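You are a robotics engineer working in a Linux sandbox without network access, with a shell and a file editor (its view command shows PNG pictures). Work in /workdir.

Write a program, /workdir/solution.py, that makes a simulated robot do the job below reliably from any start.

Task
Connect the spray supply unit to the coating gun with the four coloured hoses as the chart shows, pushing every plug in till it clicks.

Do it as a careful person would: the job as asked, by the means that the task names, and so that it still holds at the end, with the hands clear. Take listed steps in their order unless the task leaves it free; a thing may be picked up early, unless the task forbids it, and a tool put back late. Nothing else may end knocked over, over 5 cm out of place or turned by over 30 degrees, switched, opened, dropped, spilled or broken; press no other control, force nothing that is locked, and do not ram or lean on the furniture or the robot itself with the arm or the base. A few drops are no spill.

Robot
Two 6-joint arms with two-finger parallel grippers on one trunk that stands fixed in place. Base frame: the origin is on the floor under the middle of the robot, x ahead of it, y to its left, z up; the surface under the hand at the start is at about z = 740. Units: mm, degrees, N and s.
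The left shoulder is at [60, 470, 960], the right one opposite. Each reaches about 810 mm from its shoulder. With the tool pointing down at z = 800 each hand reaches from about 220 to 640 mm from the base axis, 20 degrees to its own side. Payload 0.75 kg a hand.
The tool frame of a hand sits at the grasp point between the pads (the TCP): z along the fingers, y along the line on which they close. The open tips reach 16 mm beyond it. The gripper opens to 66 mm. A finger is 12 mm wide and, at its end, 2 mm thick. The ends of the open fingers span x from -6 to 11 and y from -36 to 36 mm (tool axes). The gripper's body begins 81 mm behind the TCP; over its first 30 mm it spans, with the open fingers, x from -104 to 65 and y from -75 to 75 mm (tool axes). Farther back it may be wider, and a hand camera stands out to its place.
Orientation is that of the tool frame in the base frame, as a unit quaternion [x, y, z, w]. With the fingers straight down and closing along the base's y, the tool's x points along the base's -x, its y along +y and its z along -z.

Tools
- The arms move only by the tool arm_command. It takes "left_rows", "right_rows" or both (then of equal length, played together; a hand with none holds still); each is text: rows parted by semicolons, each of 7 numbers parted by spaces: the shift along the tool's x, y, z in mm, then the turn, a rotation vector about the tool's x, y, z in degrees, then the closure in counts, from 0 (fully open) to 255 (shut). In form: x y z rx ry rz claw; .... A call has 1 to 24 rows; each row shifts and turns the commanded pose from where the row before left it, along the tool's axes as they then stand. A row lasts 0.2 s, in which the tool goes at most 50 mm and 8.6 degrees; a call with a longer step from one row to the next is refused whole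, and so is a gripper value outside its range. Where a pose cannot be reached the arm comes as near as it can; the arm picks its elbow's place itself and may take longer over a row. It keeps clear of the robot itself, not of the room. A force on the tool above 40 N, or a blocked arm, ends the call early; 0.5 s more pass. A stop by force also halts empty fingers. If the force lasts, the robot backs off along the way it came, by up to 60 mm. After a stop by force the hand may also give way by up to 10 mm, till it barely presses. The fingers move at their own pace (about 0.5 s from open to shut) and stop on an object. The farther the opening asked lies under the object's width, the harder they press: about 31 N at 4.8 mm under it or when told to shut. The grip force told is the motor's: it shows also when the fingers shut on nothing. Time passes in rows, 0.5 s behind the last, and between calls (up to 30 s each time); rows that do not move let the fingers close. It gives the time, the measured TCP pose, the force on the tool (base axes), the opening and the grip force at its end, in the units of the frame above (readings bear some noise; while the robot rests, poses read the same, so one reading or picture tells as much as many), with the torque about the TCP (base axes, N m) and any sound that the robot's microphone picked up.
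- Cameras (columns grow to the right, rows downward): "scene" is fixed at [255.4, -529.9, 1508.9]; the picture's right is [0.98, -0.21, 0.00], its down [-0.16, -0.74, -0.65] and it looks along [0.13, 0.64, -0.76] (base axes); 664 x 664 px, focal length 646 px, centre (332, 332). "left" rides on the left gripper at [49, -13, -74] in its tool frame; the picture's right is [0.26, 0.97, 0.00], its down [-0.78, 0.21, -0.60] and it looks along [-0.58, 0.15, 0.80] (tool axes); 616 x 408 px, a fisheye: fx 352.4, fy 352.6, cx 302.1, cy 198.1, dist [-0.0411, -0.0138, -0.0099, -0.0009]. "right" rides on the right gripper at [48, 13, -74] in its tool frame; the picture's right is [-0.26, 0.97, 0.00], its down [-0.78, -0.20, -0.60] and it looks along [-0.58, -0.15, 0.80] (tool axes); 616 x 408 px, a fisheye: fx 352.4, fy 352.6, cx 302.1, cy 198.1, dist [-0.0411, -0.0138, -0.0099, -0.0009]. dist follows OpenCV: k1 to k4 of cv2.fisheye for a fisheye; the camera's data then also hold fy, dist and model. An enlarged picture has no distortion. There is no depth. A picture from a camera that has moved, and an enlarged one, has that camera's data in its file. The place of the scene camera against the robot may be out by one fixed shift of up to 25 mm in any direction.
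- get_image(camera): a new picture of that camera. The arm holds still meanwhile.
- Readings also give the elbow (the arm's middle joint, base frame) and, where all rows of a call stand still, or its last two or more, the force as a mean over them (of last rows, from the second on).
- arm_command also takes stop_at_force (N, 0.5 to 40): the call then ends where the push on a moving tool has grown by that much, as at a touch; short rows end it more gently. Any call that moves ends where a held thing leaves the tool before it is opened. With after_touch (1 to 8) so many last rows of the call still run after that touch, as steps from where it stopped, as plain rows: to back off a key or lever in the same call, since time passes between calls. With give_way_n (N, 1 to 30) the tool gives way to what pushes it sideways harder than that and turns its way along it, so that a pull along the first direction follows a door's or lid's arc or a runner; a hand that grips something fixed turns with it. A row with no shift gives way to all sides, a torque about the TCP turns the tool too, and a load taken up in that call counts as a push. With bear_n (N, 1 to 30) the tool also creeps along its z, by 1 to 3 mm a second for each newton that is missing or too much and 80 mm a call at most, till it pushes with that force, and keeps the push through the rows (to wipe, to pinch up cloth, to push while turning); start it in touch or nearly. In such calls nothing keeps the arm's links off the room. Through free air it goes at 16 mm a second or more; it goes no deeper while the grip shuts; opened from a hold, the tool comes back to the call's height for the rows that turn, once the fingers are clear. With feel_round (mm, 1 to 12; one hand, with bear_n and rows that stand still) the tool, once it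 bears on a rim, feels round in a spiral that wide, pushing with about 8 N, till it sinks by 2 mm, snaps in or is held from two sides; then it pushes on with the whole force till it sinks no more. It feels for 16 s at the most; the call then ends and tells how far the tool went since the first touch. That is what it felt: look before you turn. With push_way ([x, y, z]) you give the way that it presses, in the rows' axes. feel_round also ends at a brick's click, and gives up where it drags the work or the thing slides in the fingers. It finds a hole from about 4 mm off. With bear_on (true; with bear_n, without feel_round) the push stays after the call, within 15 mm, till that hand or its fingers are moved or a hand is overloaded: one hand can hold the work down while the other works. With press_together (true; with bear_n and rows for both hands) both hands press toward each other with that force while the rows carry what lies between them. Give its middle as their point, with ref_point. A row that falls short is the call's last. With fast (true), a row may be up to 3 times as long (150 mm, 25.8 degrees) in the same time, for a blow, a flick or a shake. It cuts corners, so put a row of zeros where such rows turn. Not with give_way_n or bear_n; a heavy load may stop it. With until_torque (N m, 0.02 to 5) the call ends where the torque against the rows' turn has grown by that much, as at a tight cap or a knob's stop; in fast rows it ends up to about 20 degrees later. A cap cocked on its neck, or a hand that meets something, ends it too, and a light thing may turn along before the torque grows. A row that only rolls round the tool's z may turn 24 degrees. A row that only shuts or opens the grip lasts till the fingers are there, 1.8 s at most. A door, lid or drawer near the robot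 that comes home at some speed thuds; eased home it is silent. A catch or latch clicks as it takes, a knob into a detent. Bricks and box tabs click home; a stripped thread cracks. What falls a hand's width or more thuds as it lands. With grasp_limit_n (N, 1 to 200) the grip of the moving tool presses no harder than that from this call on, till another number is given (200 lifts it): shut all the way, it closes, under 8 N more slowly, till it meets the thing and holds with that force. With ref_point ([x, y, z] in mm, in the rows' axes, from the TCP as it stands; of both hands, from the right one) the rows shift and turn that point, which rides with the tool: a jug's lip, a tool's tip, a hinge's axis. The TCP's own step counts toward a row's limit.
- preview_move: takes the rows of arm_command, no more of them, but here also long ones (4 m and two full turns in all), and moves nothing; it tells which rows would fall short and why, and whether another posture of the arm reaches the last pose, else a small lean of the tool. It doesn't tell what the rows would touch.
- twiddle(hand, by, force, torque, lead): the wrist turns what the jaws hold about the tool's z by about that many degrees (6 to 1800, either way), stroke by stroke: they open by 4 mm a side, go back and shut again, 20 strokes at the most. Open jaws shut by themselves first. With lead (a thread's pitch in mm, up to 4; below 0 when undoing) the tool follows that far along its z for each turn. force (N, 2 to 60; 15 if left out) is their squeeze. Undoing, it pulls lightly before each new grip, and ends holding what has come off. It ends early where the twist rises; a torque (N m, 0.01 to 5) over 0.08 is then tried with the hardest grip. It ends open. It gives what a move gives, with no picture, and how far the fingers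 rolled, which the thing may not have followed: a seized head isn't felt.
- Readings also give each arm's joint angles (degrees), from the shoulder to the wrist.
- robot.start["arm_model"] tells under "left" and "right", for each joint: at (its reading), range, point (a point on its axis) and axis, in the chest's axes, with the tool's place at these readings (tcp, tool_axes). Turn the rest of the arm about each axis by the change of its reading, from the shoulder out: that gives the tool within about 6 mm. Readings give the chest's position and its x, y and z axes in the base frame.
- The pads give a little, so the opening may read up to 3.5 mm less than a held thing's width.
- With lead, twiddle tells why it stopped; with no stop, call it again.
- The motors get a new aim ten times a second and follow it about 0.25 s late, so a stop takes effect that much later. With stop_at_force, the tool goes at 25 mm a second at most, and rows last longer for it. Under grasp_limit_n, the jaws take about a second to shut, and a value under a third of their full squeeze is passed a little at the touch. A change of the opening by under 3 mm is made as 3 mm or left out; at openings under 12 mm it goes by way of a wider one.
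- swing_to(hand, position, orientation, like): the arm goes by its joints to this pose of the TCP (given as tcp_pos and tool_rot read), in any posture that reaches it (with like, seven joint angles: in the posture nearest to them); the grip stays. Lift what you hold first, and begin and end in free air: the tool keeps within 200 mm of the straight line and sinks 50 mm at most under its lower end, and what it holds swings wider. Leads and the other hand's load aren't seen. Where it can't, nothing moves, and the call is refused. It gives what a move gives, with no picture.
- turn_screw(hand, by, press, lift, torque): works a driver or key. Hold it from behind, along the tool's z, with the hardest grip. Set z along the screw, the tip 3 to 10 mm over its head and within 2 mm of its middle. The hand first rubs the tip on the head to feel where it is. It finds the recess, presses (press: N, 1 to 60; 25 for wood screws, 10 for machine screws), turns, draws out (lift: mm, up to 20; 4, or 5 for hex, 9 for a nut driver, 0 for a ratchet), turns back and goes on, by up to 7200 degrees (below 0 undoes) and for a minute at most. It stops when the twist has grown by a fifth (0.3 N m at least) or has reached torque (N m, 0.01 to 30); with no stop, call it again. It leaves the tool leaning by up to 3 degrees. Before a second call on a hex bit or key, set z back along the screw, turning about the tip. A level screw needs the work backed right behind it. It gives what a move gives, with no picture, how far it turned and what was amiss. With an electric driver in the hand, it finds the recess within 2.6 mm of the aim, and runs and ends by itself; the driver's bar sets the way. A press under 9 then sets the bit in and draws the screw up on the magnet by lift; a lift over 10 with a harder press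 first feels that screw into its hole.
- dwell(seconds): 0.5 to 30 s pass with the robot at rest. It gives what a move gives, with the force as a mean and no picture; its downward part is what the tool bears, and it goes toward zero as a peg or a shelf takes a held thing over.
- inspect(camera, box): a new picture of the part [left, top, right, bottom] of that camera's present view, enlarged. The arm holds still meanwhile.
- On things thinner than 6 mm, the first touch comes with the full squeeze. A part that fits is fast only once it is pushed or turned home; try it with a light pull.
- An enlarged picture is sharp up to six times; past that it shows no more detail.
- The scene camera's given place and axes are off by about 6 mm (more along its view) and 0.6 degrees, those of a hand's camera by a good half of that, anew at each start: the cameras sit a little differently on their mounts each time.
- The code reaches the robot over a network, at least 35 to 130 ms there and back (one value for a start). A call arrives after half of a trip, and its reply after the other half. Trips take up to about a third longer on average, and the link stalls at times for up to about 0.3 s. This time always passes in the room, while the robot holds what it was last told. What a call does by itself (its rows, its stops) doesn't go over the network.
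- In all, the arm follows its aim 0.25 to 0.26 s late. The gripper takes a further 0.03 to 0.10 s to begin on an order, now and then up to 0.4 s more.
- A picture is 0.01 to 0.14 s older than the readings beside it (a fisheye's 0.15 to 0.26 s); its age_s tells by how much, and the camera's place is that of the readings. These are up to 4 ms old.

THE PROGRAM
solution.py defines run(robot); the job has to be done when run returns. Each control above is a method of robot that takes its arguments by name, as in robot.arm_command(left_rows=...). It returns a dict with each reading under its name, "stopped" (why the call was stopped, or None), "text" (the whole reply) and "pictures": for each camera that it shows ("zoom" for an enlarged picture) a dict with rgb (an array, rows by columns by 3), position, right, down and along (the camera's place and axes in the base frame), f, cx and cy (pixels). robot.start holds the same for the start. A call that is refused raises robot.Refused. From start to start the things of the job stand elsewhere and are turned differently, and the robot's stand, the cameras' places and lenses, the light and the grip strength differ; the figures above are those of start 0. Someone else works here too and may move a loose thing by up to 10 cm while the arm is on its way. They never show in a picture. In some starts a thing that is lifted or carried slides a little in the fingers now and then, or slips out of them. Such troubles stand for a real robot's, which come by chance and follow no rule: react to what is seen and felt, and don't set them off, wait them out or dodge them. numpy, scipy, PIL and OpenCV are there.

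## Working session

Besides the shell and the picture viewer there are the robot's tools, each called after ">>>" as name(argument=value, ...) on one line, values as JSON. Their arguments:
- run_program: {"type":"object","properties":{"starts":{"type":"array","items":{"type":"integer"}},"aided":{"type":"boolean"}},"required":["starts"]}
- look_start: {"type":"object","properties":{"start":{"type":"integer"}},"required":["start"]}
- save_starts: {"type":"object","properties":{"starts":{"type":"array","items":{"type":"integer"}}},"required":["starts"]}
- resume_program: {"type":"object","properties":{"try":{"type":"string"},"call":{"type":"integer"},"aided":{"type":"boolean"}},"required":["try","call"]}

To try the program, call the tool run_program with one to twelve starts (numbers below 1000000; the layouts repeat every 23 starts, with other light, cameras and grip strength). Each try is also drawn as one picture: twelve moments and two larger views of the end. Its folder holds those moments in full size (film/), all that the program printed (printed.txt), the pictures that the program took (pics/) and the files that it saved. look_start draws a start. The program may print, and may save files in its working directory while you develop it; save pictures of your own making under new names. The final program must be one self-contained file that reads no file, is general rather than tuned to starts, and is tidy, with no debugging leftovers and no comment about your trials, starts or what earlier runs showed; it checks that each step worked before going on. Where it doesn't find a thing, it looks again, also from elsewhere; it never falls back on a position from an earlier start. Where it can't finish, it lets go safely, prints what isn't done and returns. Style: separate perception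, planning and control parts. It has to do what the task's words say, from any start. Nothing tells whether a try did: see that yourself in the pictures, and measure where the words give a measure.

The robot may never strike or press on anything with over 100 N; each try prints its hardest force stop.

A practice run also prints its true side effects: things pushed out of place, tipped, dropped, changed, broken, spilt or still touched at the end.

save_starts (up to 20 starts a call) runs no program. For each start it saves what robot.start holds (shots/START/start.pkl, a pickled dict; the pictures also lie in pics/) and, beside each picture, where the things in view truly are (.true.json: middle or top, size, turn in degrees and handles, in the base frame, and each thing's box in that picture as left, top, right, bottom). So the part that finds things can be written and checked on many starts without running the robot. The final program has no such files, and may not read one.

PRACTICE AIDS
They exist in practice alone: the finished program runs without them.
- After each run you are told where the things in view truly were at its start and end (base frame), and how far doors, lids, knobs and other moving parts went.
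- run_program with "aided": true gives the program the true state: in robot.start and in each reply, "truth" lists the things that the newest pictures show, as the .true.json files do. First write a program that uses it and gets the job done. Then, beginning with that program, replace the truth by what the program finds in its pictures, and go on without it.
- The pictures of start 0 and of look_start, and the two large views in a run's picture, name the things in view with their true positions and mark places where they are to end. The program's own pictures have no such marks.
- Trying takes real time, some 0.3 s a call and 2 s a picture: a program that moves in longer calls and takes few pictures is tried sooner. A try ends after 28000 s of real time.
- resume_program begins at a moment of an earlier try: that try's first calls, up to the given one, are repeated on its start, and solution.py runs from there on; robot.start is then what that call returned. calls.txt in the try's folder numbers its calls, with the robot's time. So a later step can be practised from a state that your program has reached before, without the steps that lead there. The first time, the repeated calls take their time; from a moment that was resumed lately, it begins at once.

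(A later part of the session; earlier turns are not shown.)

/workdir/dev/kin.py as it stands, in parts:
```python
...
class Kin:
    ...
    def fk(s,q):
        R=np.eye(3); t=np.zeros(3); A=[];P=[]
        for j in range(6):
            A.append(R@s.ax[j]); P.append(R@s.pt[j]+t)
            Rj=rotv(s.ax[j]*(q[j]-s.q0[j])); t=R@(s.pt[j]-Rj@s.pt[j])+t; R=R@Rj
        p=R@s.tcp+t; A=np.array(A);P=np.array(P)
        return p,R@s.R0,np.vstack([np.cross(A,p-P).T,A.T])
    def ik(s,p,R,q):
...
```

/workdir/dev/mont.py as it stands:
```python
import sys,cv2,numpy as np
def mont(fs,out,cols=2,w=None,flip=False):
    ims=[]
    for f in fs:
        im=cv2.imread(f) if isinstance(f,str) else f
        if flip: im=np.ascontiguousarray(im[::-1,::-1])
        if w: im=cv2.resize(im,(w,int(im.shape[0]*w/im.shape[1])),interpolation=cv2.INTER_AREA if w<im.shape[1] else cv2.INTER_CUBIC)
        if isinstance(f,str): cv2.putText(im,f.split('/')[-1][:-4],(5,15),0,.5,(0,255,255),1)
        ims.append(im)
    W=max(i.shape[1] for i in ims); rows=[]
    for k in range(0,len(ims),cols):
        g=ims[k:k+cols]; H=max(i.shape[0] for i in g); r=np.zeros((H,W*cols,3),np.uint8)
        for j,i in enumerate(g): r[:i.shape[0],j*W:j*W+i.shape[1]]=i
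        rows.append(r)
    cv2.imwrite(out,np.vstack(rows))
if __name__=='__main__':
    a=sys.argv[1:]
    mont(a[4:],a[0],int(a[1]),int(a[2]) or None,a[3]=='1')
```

```bash
cd /workdir; cat > dev/cam.py <<'EOF'
import numpy as np, cv2, json
class Cam:
    def __init__(s,d,rgb=None):
        s.rgb=d.get('rgb',rgb); s.p=np.array(d['position'],float)
        U,_,V=np.linalg.svd(np.array([d['right'],d['down'],d['along']],float).T); s.R=U@V
        s.f=np.array([d['f'],d.get('fy',d['f'])]); s.c=np.array([d['cx'],d['cy']]); s.k=np.array(d['dist']) if d.get('model')=='fisheye' else None
    def proj_c(s,X):
        X=np.asarray(X,float)
        if s.k is None: return X[...,:2]/X[...,2:]*s.f+s.c
        r=np.hypot(X[...,0],X[...,1]); th=np.arctan2(r,X[...,2]); t2=th*th
        d=th*(1+t2*(s.k[0]+t2*(s.k[1]+t2*(s.k[2]+t2*s.k[3]))))
        return X[...,:2]*(d/np.maximum(r,1e-9))[...,None]*s.f+s.c
    def proj(s,X): return s.proj_c((np.asarray(X,float)-s.p)@s.R)
    def ray_c(s,uv):
        m=(np.asarray(uv,float)-s.c)/s.f
        if s.k is None:
            v=np.concatenate([m,np.ones(m.shape[:-1]+(1,))],-1); return v/np.linalg.norm(v,axis=-1,keepdims=True)
        d=np.linalg.norm(m,axis=-1); th=d.copy()
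        for _ in range(8):
            t2=th*th; th=d/(1+t2*(s.k[0]+t2*(s.k[1]+t2*(s.k[2]+t2*s.k[3]))))
        return np.concatenate([m*(np.sin(th)/np.maximum(d,1e-9))[...,None],np.cos(th)[...,None]],-1)
    def ray(s,uv): return s.ray_c(uv)@s.R.T
def load(path):
    return Cam(json.load(open(path[:-4]+'.json')),cv2.imread(path)[...,::-1].copy())
EOF
python3 - <<'EOF'
import sys; sys.path.insert(0,'dev')
from cam import *
from mont import mont
np.set_printoptions(suppress=True,precision=1)
P='runs/004_start0/pics/'
# rectify on plane x=515
ims=[]
for n in ['008_zoom','011_zoom','002_left','004_right','012_zoom']:
    c=load(P+n+'.png')
    y,z=np.meshgrid(np.arange(350,-100,-1/3),np.arange(870,720,-1/3))
    uv=c.proj(np.stack([np.full_like(y,515),y,z],-1)).astype(np.float32)
    im=cv2.remap(c.rgb[...,::-1].copy(),uv[...,0],uv[...,1],cv2.INTER_LINEAR)
    for yy in range(-100,350,50): cv2.line(im,(int((350-yy)*3),0),(int((350-yy)*3),15),(0,255,255)); cv2.putText(im,str(yy),(int((350-yy)*3),28),0,.4,(0,255,255))
    for zz in range(740,870,20): cv2.line(im,(0,int((870-zz)*3)),(15,int((870-zz)*3)),(0,255,255)); cv2.putText(im,str(zz),(15,int((870-zz)*3)),0,.4,(0,255,255))
    ims.append(im)
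mont([ims[0],ims[1],ims[4]],'tmp/m.png',1)
EOF
```

```text
(no output)
```

View /workdir/tmp/m.png

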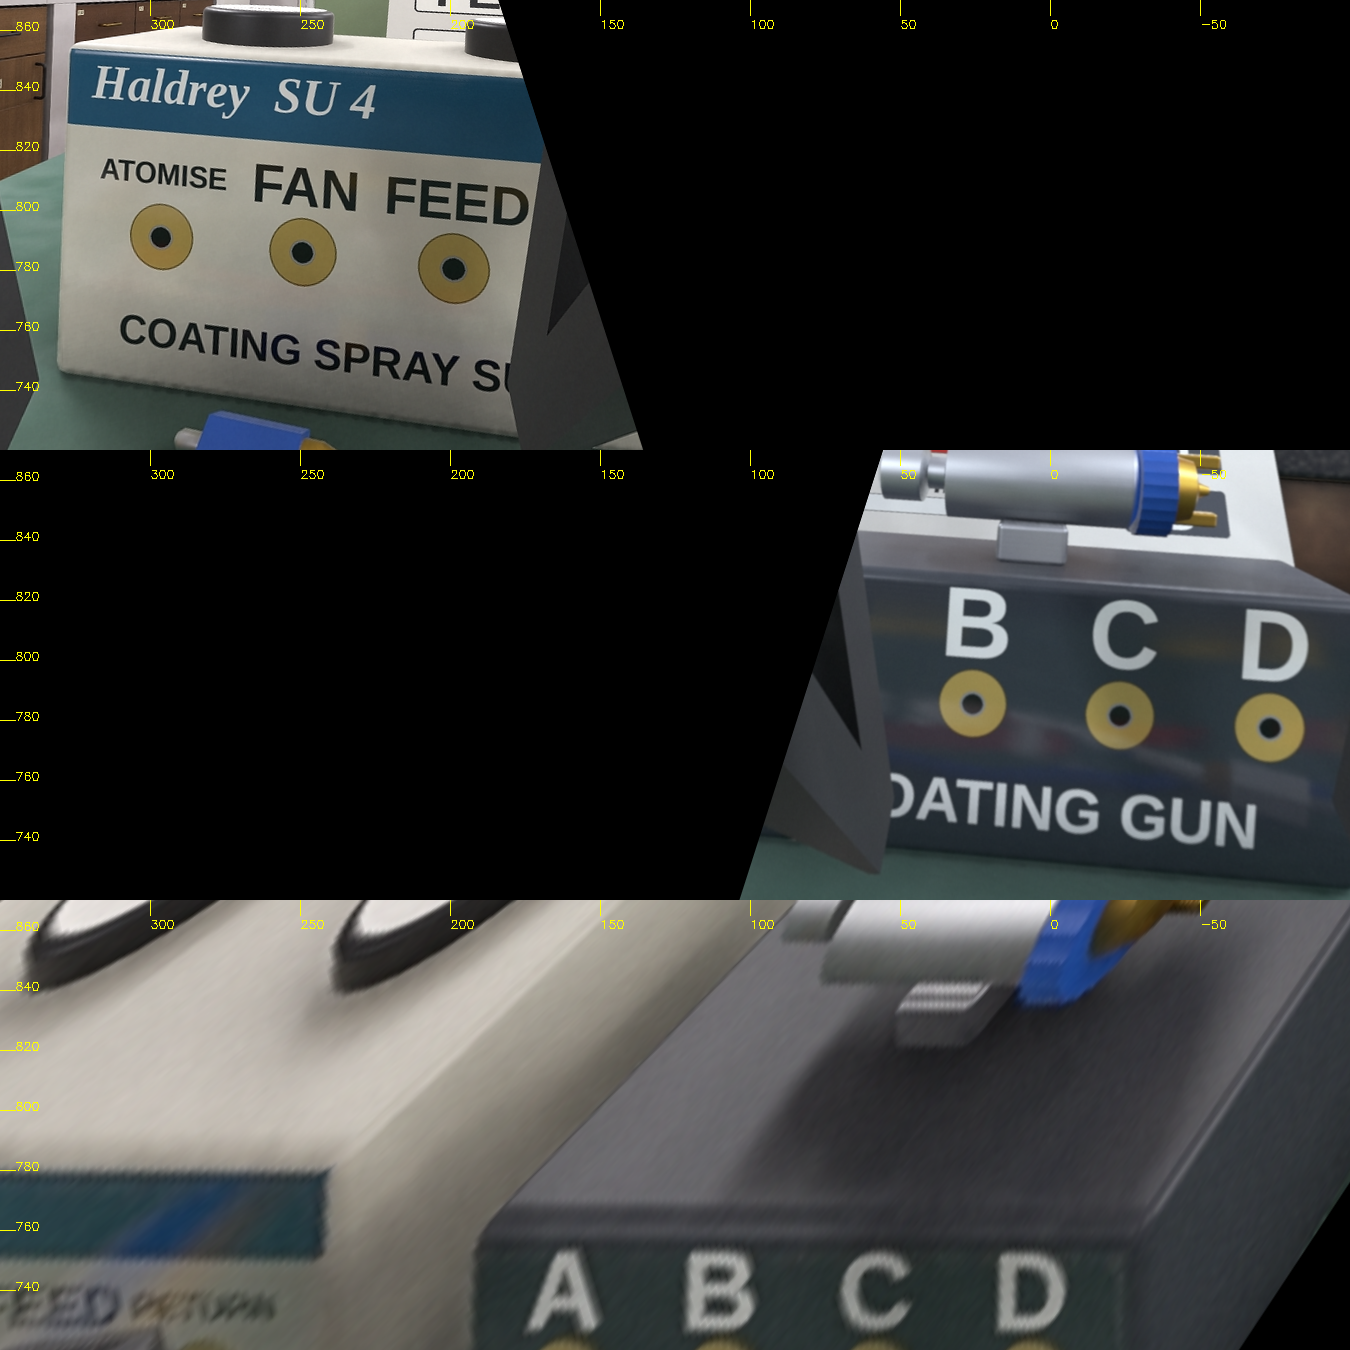

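```bash
cd /workdir; cat > dev/scenecal.py <<'EOF'
import sys; sys.path.insert(0,'dev')
from cam import *
from scipy.optimize import least_squares
from scipy.spatial.transform import Rotation as Rot
def calib(s):
    c=load(f'shots/{s}/pics/000_scene.png')
    th=[t for t in json.load(open(f'shots/{s}/pics/000_scene.true.json'))['things'] if 'plug' in t['name'] or 'nut' in t['name'] or 'plate' in t['name']]
    X=np.array([t['centre'] for t in th]); b=np.array([t['box'] for t in th],float); uv=(b[:,:2]+b[:,2:])/2
    p0,R0=c.p.copy(),c.R.copy()
    def f(x):
        c.p=p0+x[:3]; c.R=Rot.from_rotvec(x[3:],degrees=True).as_matrix()@R0
        return np.r_[(c.proj(X)-uv).ravel(),x[:3]/15,x[3:]/.35]
    r=least_squares(f,np.zeros(6),loss='soft_l1'); res=f(r.x)
    return c,r.x,np.abs(res[:-6]).mean()
if __name__=='__main__':
    from mont import mont
    np.set_printoptions(suppress=True,precision=1)
    ims=[]
    for s in range(23):
        c,x,e=calib(s); print(s,x,round(e,2))
        y,xx=np.meshgrid(np.arange(480,-220,-1.),np.arange(700,400,-1.))
        uv=c.proj(np.stack([xx,y,np.full_like(y,740)],-1)).astype(np.float32)
        im=cv2.remap(c.rgb[...,::-1].copy(),uv[...,0],uv[...,1],cv2.INTER_LINEAR)
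        for yy in range(-200,480,50): cv2.line(im,(480-yy,285),(480-yy,300),(0,255,255)); cv2.putText(im,str(yy),(470-yy,280),0,.35,(0,255,255))
        for x in range(450,700,50): cv2.line(im,(0,700-x),(700,700-x),(0,200,255)); cv2.putText(im,str(x),(0,700-x),0,.4,(0,255,255))
        cv2.putText(im,str(s),(660,20),0,.6,(0,255,255),2)
        ims.append(im)
    mont([ims[i] for i in [1,3,5,6,7,10,12,13,16,17,18,19]],'tmp/m.png',2)
EOF
python3 dev/scenecal.py
```

```text
0 [ 18.3 -15.   -6.1  -0.3  -0.3   0.2] 0.59Traceback (most recent call last):
  File "/workdir/dev/scenecal.py", line 20, in <module>
    c,x,e=calib(s); print(s,x,round(e,2))
          ~~~~~^^^
  File "/workdir/dev/scenecal.py", line 8, in calib
    X=np.array([t['centre'] for t in th]); b=np.array([t['box'] for t in th],float); uv=(b[:,:2]+b[:,2:])/2
                                                       ~^^^^^^^
KeyError: 'box'
```

View /workdir/tmp/m.png

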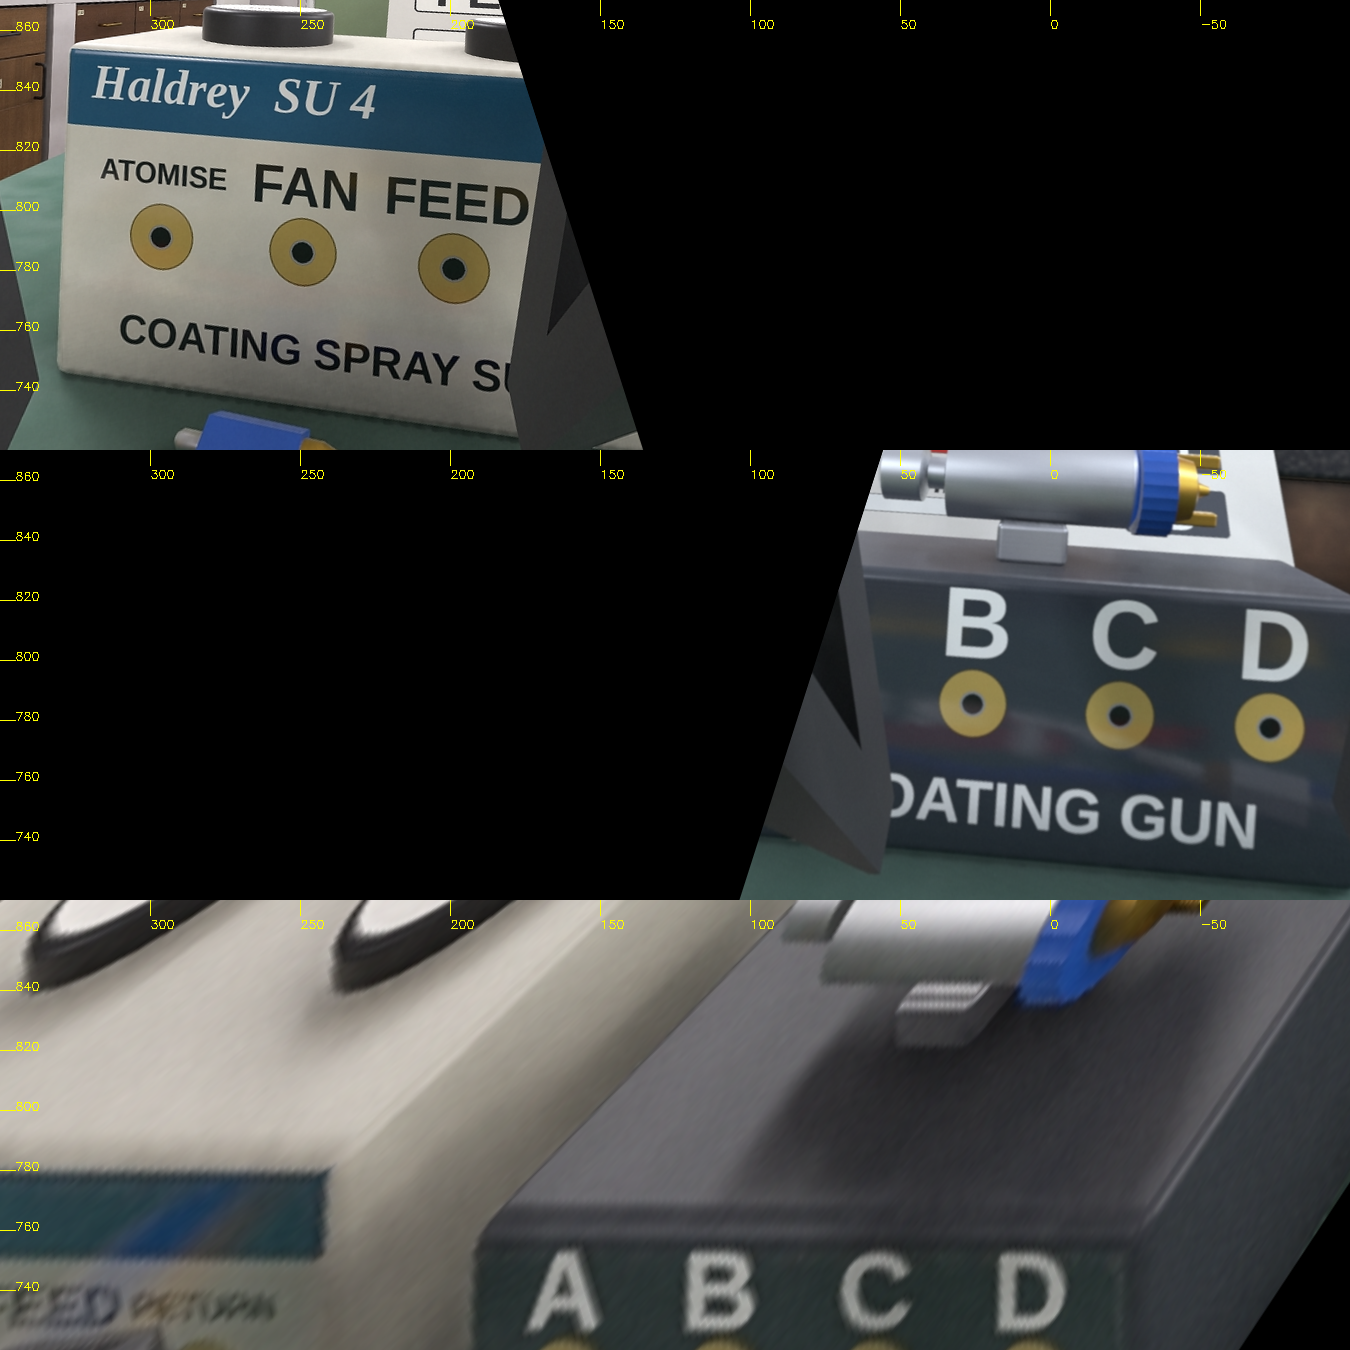

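```bash
cd /workdir; sed -i "s/\['things'\] if 'plug' in t\['name'\] or 'nut' in t\['name'\] or 'plate' in t\['name'\]\]/['things'] if 'box' in t and ('plug' in t['name'] or 'nut' in t['name'])]/" dev/scenecal.py; python3 dev/scenecal.py | paste - - -
```

```text
0 [ 18.3 -15.   -6.1  -0.3  -0.3   0.2] 0.59	1 [ -5.  -10.3 -11.2  -0.6   0.1   0.2] 0.2	2 [ -4.5 -31.7  -1.7  -0.1   0.1  -0.1] 0.2
3 [ 7.1  5.1 -3.9  0.1 -0.1 -0.1] 1.03	4 [-7.2  7.8 -7.8 -0.1  0.1  0.4] 0.18	5 [-9.4 21.2 -3.1 -0.4  0.1  0.2] 0.29
6 [  8.1   6.  -12.5   0.2  -0.    0.1] 0.19	7 [19.1  7.6 -3.5 -0.  -0.3 -0. ] 0.8	8 [-2.8  3.1  5.7 -0.   0.   0.1] 0.72
9 [  2.9 -10.5  -1.2   0.1   0.   -0.3] 0.17	10 [ 7.3 -1.  -2.  -0.1  0.  -0.1] 0.31	11 [ 4.8  4.2 -4.9  0.  -0.4  0.4] 0.96
12 [-16.5 -10.4  -8.2  -0.4   0.1   0.3] 0.2	13 [-8.2  8.3 -5.1  0.2  0.2 -0.1] 0.23	14 [ -6.8 -22.6  -5.7   0.2   0.1  -0.7] 1.08
15 [-9.2  8.1 -0.5  0.3  0.1  0.1] 0.4	16 [ -5.2  13.9 -10.6  -0.2   0.1   0.2] 0.35	17 [-1.8 -1.  -7.  -0.2  0.2  0.2] 0.46
18 [-4.9  7.6 -4.  -0.4 -0.1  0.5] 0.28	19 [13.6  2.5 -4.1  0.1 -0.1  0.3] 0.21	20 [-7.   4.7 -6.8 -0.1  0.  -0.2] 0.27
21 [ 14.1  -7.9 -13.5  -0.1  -0.1   0.1] 0.31	22 [ -6.8 -15.9  -6.8  -0.1   0.    0.1] 0.21	
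```

View /workdir/tmp/m.png

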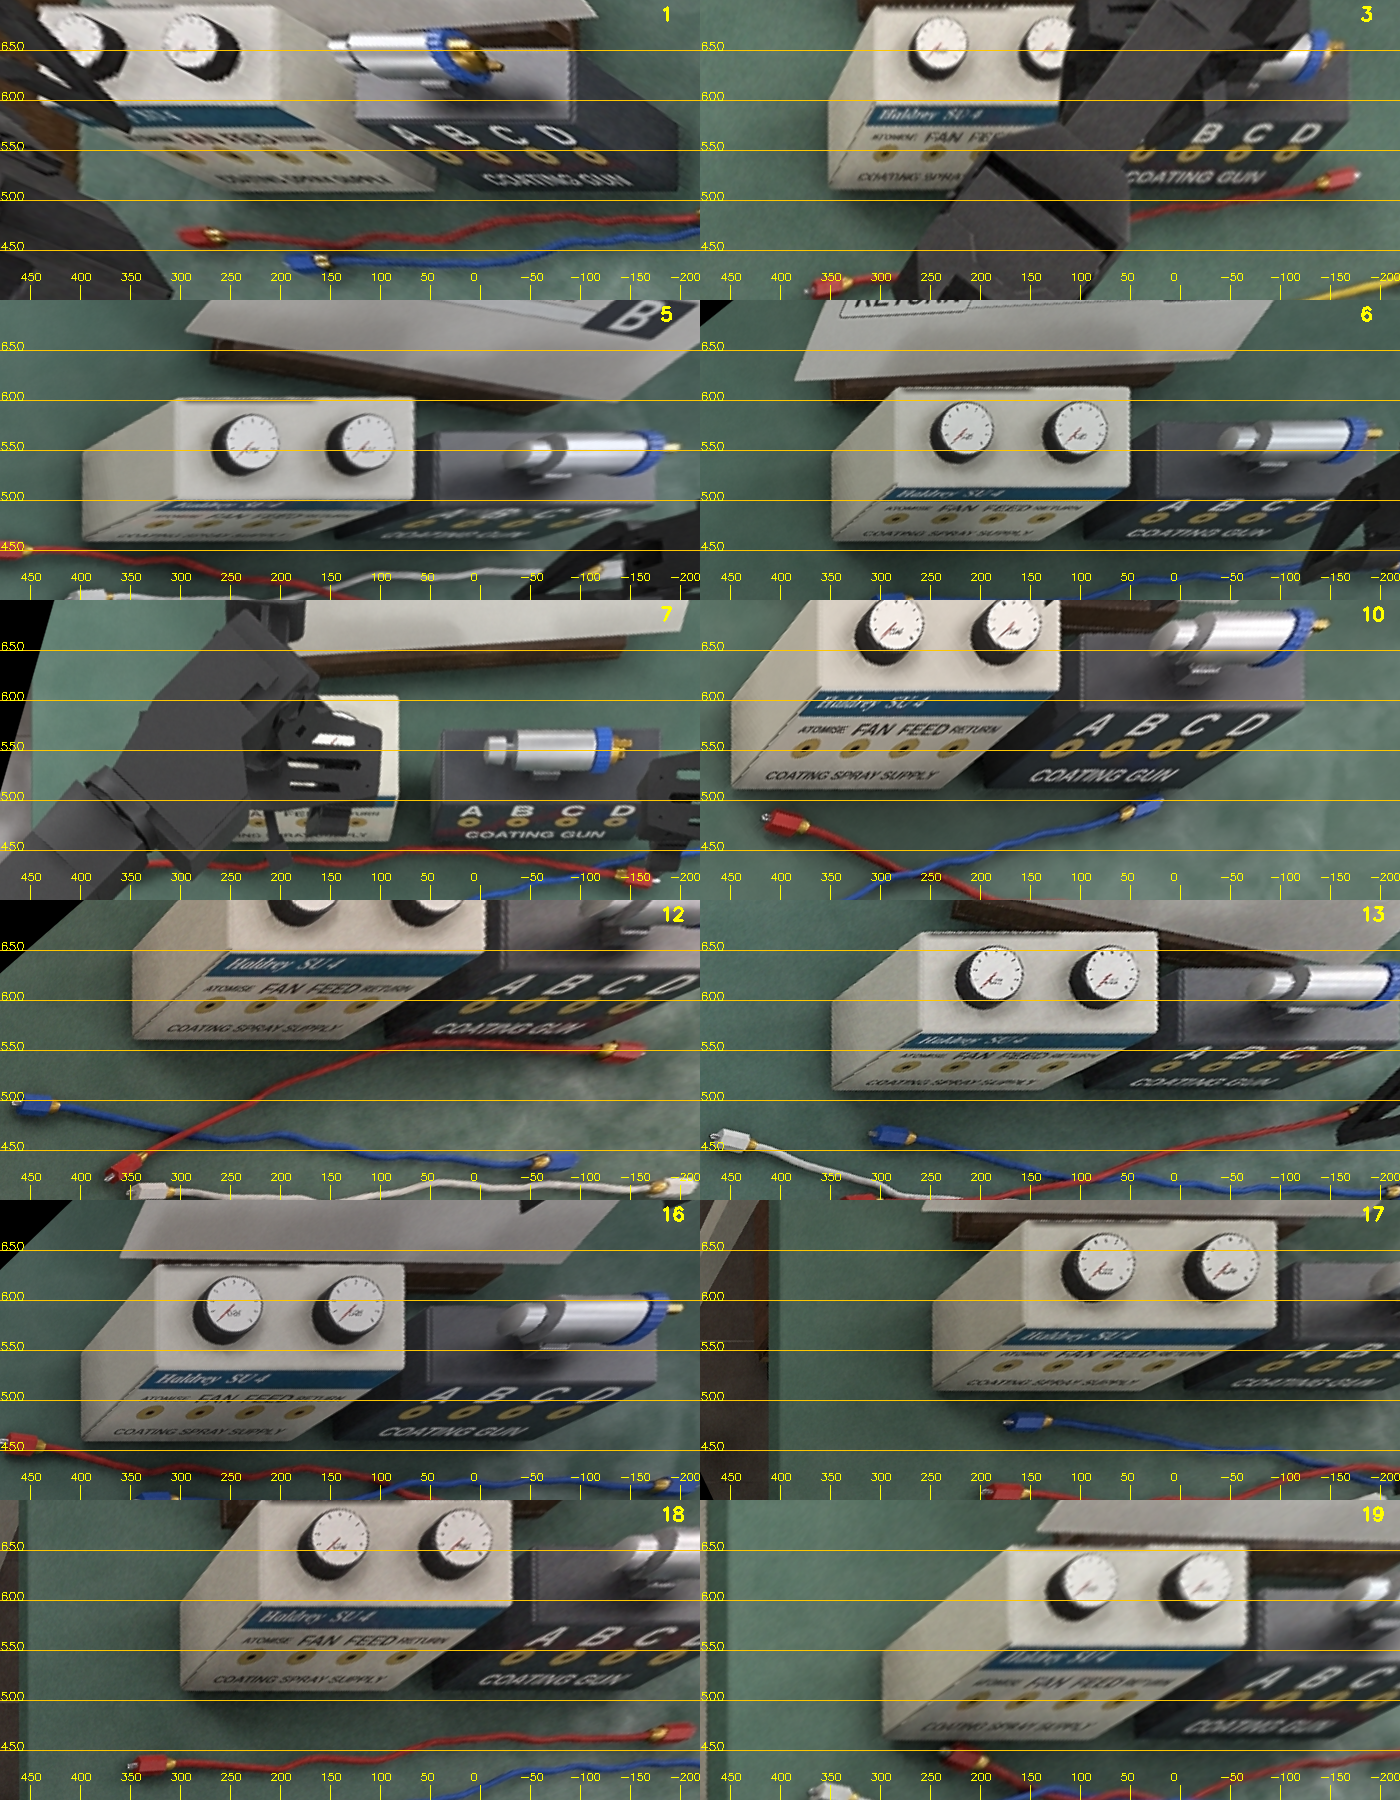

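```bash
cd /workdir; python3 - <<'EOF'
import sys; sys.path.insert(0,'dev')
from scenecal import *
from mont import mont
ims=[]
for s,X,Y in [(10,510,450),(18,510,300),(12,560,350),(1,510,300)]:
    c,_,_=calib(s)
    y,z=np.meshgrid(np.arange(20,-470,-1/3.5),np.arange(900,730,-1/3.5))
    uv=c.proj(np.stack([np.full_like(y,X),y+Y,z],-1)).astype(np.float32)
    im=cv2.remap(c.rgb[...,::-1].copy(),uv[...,0],uv[...,1],cv2.INTER_CUBIC)[120:].copy()
    for yy in range(0,470,10): 
        u=int((20+yy)*3.5); cv2.line(im,(u,255),(u,265 if yy%50 else 300),(0,0,255))
        if yy%50==0: cv2.putText(im,str(yy),(u,470),0,.4,(0,255,255))
    for zz in range(740,870,10): cv2.line(im,(0,int((900-zz)*3.5)-120),(90,int((900-zz)*3.5)-120),(0,255,255)); cv2.putText(im,str(zz),(15,int((900-zz)*3.5)-120),0,.4,(0,255,255))
    ims.append(im)
mont(ims[:3],'tmp/m.png',1)
EOF
```

```text
(no output)
```

View /workdir/tmp/m.png

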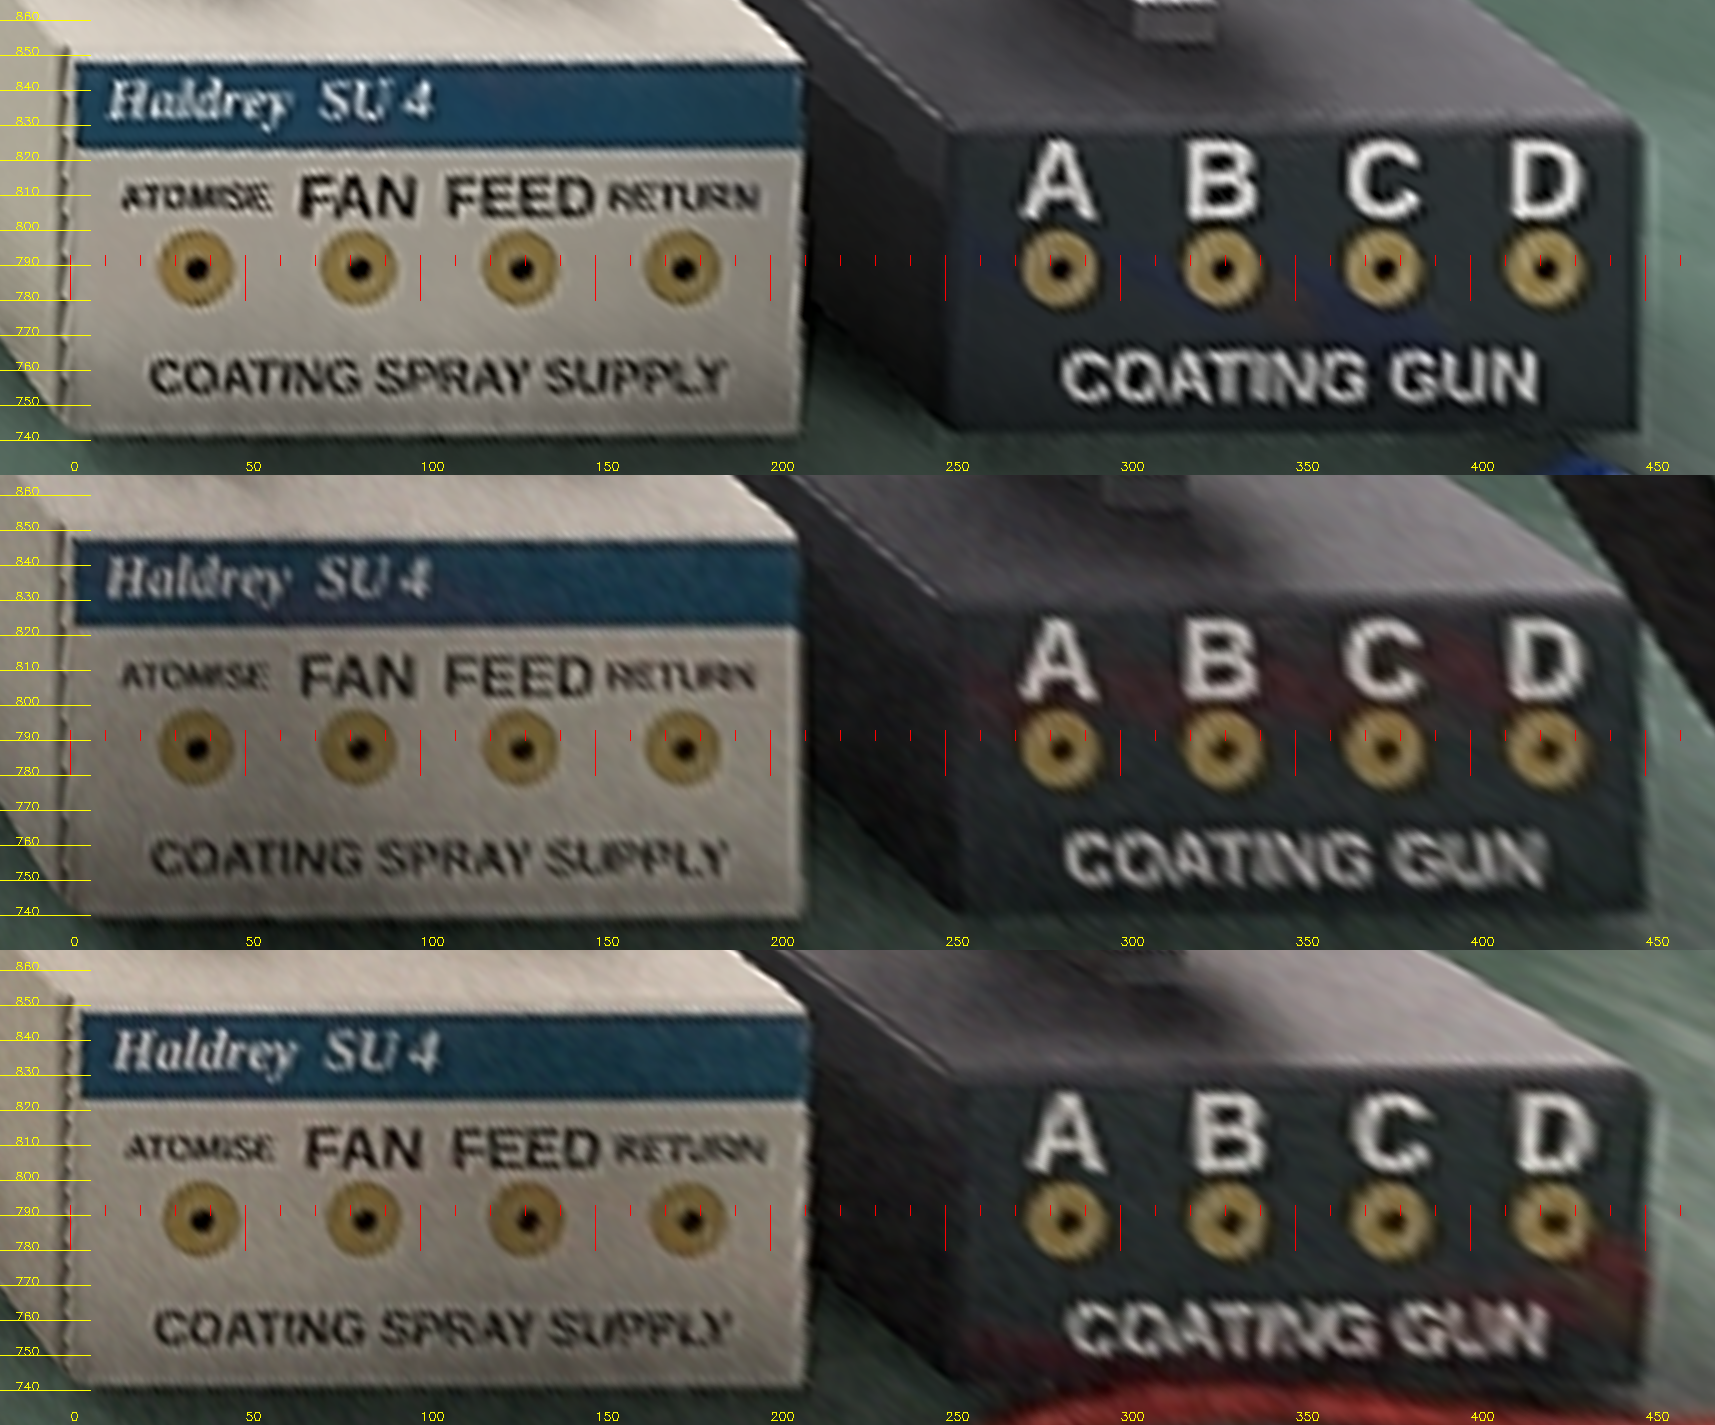

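```bash
cd /workdir; python3 - <<'EOF'
import sys; sys.path.insert(0,'dev')
from kin import *
import pickle
np.set_printoptions(suppress=True,precision=3,linewidth=200)
st=pickle.load(open('shots/0/start.pkl','rb'))
LOG=pickle.load(open('runs/005_start0/log.pkl','rb'))
for side in ['left','right']:
    K=Kin(st,side); T=[];Lg=[];Q=[]
    for sd,p,R,rep in LOG:
        if sd!=side: continue
        pm=np.array(rep[side+'_tcp_pos']); Rm=Rot.from_quat(rep[side+'_tool_rot']).as_matrix()
        q=np.radians(np.array(rep[side+'_joint angles'])[Kin.J]); qm,_=K.ik(pm,Rm,q); qc,e=K.ik(p,R,q)
        J=K.fk(qm)[2]; W=np.r_[rep[side+'_force'],np.array(rep[side+'_moment'])*1000]
        T.append(J.T@W/1000); Lg.append(np.degrees(qc-qm)); Q.append(np.degrees(qm))
    T=np.array(T);Lg=np.array(Lg);Q=np.array(Q)
    for j in range(6):
        A=np.c_[Lg[:,j],np.ones(len(T))]; c=np.linalg.lstsq(A,T[:,j],rcond=None)[0]
        dq=np.diff(Q[:,j]); up=Lg[1:,j][dq>.15]; dn=Lg[1:,j][dq<-.15]
        print(side,j,'Nm/deg',c,'res',np.std(A@c-T[:,j]).round(3),'up',np.round([np.median(up),up.std()],2),'dn',np.round([np.median(dn),dn.std()],2),'tau up/dn',np.median(T[1:,j][dq>.15]).round(2),np.median(T[1:,j][dq<-.15]).round(2))
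    if side=='left':
        for a,b in list(zip(T,Lg))[:24]: print(a,b)
EOF
```

```text
left 0 Nm/deg [-1.73  -0.052] res 0.561 up [0.07 0.07] dn [-0.24  0.07] tau up/dn -0.36 -0.05
left 1 Nm/deg [-0.86   0.115] res 1.309 up [0.64 0.12] dn [-1.57  0.1 ] tau up/dn 0.66 0.83
left 2 Nm/deg [-5.855 -0.278] res 1.758 up [0.51 0.14] dn [-0.48  0.32] tau up/dn -3.98 4.72
left 3 Nm/deg [0.524 0.223] res 0.192 up [-0.28  0.16] dn [-0.5   0.17] tau up/dn 0.22 -0.19
left 4 Nm/deg [4.15  0.016] res 1.362 up [0.14 0.11] dn [-0.23  0.16] tau up/dn 2.19 -0.6
left 5 Nm/deg [0.074 0.004] res 0.051 up [0.27 0.21] dn [-0.03  0.22] tau up/dn 0.06 -0.04
[-0.188 -2.324 -2.237 -0.213 -0.247  0.059] [ 0.437  0.994 -0.04  -0.877 -0.162  1.036]
[-0.158  0.435  4.683  0.458  2.722  0.067] [-0.386  0.954 -1.333 -0.046  0.224 -0.42 ]
[-0.18  -0.087  3.16   0.333  1.961  0.069] [-0.302  0.936 -1.233 -0.059  0.313 -0.447]
[ 0.114 -0.108  2.375  0.317  1.466  0.066] [-0.285  0.845 -1.059  0.031  0.324 -0.377]
[ 0.206  0.918  5.173  0.461  2.397 -0.049] [-0.34   0.916 -1.093  0.069  0.432 -0.471]
[-0.388  0.513  4.507  0.265  2.229 -0.012] [-0.334  0.718 -0.863  0.075  0.416 -0.464]
[ 0.088  0.934  5.121  0.374  2.406 -0.066] [-0.329  0.587 -0.708  0.152  0.294 -0.499]
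[-0.094  0.674  4.706  0.313  2.189 -0.048] [-0.225  0.62  -0.607 -0.269  0.231  0.067]
[-0.06   0.891  5.126  0.343  2.408 -0.077] [-0.231  0.652 -0.59  -0.271  0.167 -0.04 ]
[-0.208  0.967  5.3    0.315  2.497 -0.079] [-0.236  0.504 -0.413 -0.285  0.138 -0.028]
[-0.07   0.956  5.325  0.377  2.539 -0.054] [-0.153  0.427 -0.159 -0.406 -0.009  0.182]
[ 0.127 -0.511 -0.169 -0.037 -0.238 -0.048] [ 0.01   0.192  0.253 -0.558 -0.133  0.495]
[-0.466 -0.684 -1.128 -0.101 -0.601  0.049] [ 0.135 -0.011  0.526 -0.571 -0.036  0.393]
[-0.087 -0.816 -2.732 -0.148 -1.401  0.085] [-0.014 -0.198  0.638 -0.502 -0.162  0.201]
[-0.155 -1.049 -3.487 -0.252 -1.405  0.067] [ 0.124 -0.477  0.529 -0.601 -0.309  0.397]
[ 0.252 -0.622 -3.739 -0.194 -1.826  0.051] [ 0.075 -0.708  0.617 -0.572 -0.356  0.32 ]
[ 0.461  0.044 -4.144 -0.193 -2.085  0.034] [-0.062 -1.135  0.562 -0.409 -0.398  0.132]
[-0.139  0.766 -4.358 -0.275 -2.361  0.092] [ 0.062 -1.522  0.486 -0.521 -0.484  0.308]
[ 0.384  0.829 -4.67  -0.202 -2.599  0.083] [ 0.1   -1.604  0.691 -0.623 -0.583  0.453]
[ 0.413  0.824 -4.462 -0.22  -2.465  0.048] [ 0.012 -1.573  0.51  -0.538 -0.462  0.268]
[-0.104  0.44  -5.12  -0.366 -2.627  0.102] [ 0.09  -1.581  0.444 -0.479 -0.226  0.145]
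[ 0.534  0.737 -4.7   -0.232 -2.576  0.049] [ 0.069 -1.313  0.192 -0.52  -0.226  0.274]
[-0.375  1.278  4.711  0.325  2.072 -0.001] [-0.252  0.519 -0.928 -0.038  0.446 -0.328]
[-0.044  0.938  3.074  0.213  1.406 -0.034] [-0.21   0.342 -0.542 -0.046  0.173 -0.219]
right 0 Nm/deg [-2.603  0.166] res 0.358 up [0.27 0.07] dn [-0.1   0.08] tau up/dn -0.53 0.53
right 1 Nm/deg [-0.587  0.13 ] res 1.74 up [0.64 0.14] dn [-1.87  0.15] tau up/dn 0.87 1.08
right 2 Nm/deg [-6.419  2.174] res 2.672 up [0.84 0.19] dn [-0.2   0.35] tau up/dn -4.8 5.65
right 3 Nm/deg [0.043 0.031] res 0.05 up [-0.69  0.1 ] dn [-0.82  0.17] tau up/dn 0.01 -0.01
right 4 Nm/deg [4.938 2.683] res 1.796 up [-0.13  0.13] dn [-0.73  0.14] tau up/dn 2.88 -2.07
right 5 Nm/deg [ 0.134 -0.066] res 0.037 up [0.64 0.24] dn [0.36 0.16] tau up/dn 0.05 -0.05
```

```bash
cd /workdir; python3 - <<'EOF'
import sys; sys.path.insert(0,'dev')
from kin import *
import pickle
np.set_printoptions(suppress=True,precision=3,linewidth=200)
st=pickle.load(open('shots/0/start.pkl','rb'))
LOG=pickle.load(open('runs/005_start0/log.pkl','rb'))
for side in ['left','right']:
    K=Kin(st,side); A=[];F=[];B=[];M=[];S=[];qp=None
    for sd,p,R,rep in LOG:
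        if sd!=side: continue
        pm=np.array(rep[side+'_tcp_pos']); Rm=Rot.from_quat(rep[side+'_tool_rot']).as_matrix()
        q=np.radians(np.array(rep[side+'_joint angles'])[Kin.J]); qm,_=K.ik(pm,Rm,q); qc,e=K.ik(p,R,q)
        J=K.fk(qm)[2].copy(); J[:3]/=1000; G=-np.linalg.inv(J).T; lag=np.degrees(qc-qm)
        A.append(np.c_[G[:3]*lag,G[:3]]); F.append(rep[side+'_force']); M.append(rep[side+'_moment']); B.append(np.c_[G[3:]*lag,G[3:]])
        Jv=J[:3]; Gp=-np.linalg.pinv(Jv.T); S.append(np.c_[Gp*lag,Gp])
    F=np.concatenate(F);M=np.concatenate(M)
    for nm,X,Y in [('full',np.vstack(A),F),('pinv',np.vstack(S),F),('mom',np.vstack(B),M)]:
        c=np.linalg.lstsq(X,Y,rcond=1e-4)[0]; print(side,nm,c,np.std(X@c-Y),np.std(Y))
EOF
```

```text
left full [  2.752   2.613   2.365  -1.44    2.299   0.03  -33.915  10.055   9.847  29.448  15.937  32.751] 2.504104466336056 6.73676649539385
left pinv [ 3.754  2.042  6.673 13.561  2.606 -0.025 -4.276  0.958 -3.813 25.848  4.192 -0.001] 3.353993882681508 6.73676649539385
left mom [  1.253  -0.107  -0.237   0.078   0.945  -0.114   0.562  -7.568 -11.277  -0.961  -4.351  -0.001] 0.1125110390252764 0.2021368867155748
right full [  4.758   3.449   1.893   1.562   1.989  -1.689 -22.199   9.503   7.723   8.352   9.935  17.338] 4.222076104999338 9.836586173229636
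right pinv [  0.435   3.254   8.549 -13.326   7.086  -0.2   -22.248  -4.346  12.068 125.315 -21.684  -0.046] 5.145472383849739 9.836586173229636
right mom [ 1.101  0.243 -0.172  0.068  0.764 -0.113 -1.016 -4.892 -2.05  -0.114  0.03   0.056] 0.10920334047141893 0.22727969596704248
```

```bash
cd /workdir; python3 - <<'EOF'
import sys; sys.path.insert(0,'dev')
from mont import mont
mont([f'shots/{s}/pics/000_{c}.png' for s in [1,2,4,6,8,11,12,14,15,17,19,22] for c in ['left','right']],'tmp/m.png',4,480,True)
EOF
```

```text
(no output)
```

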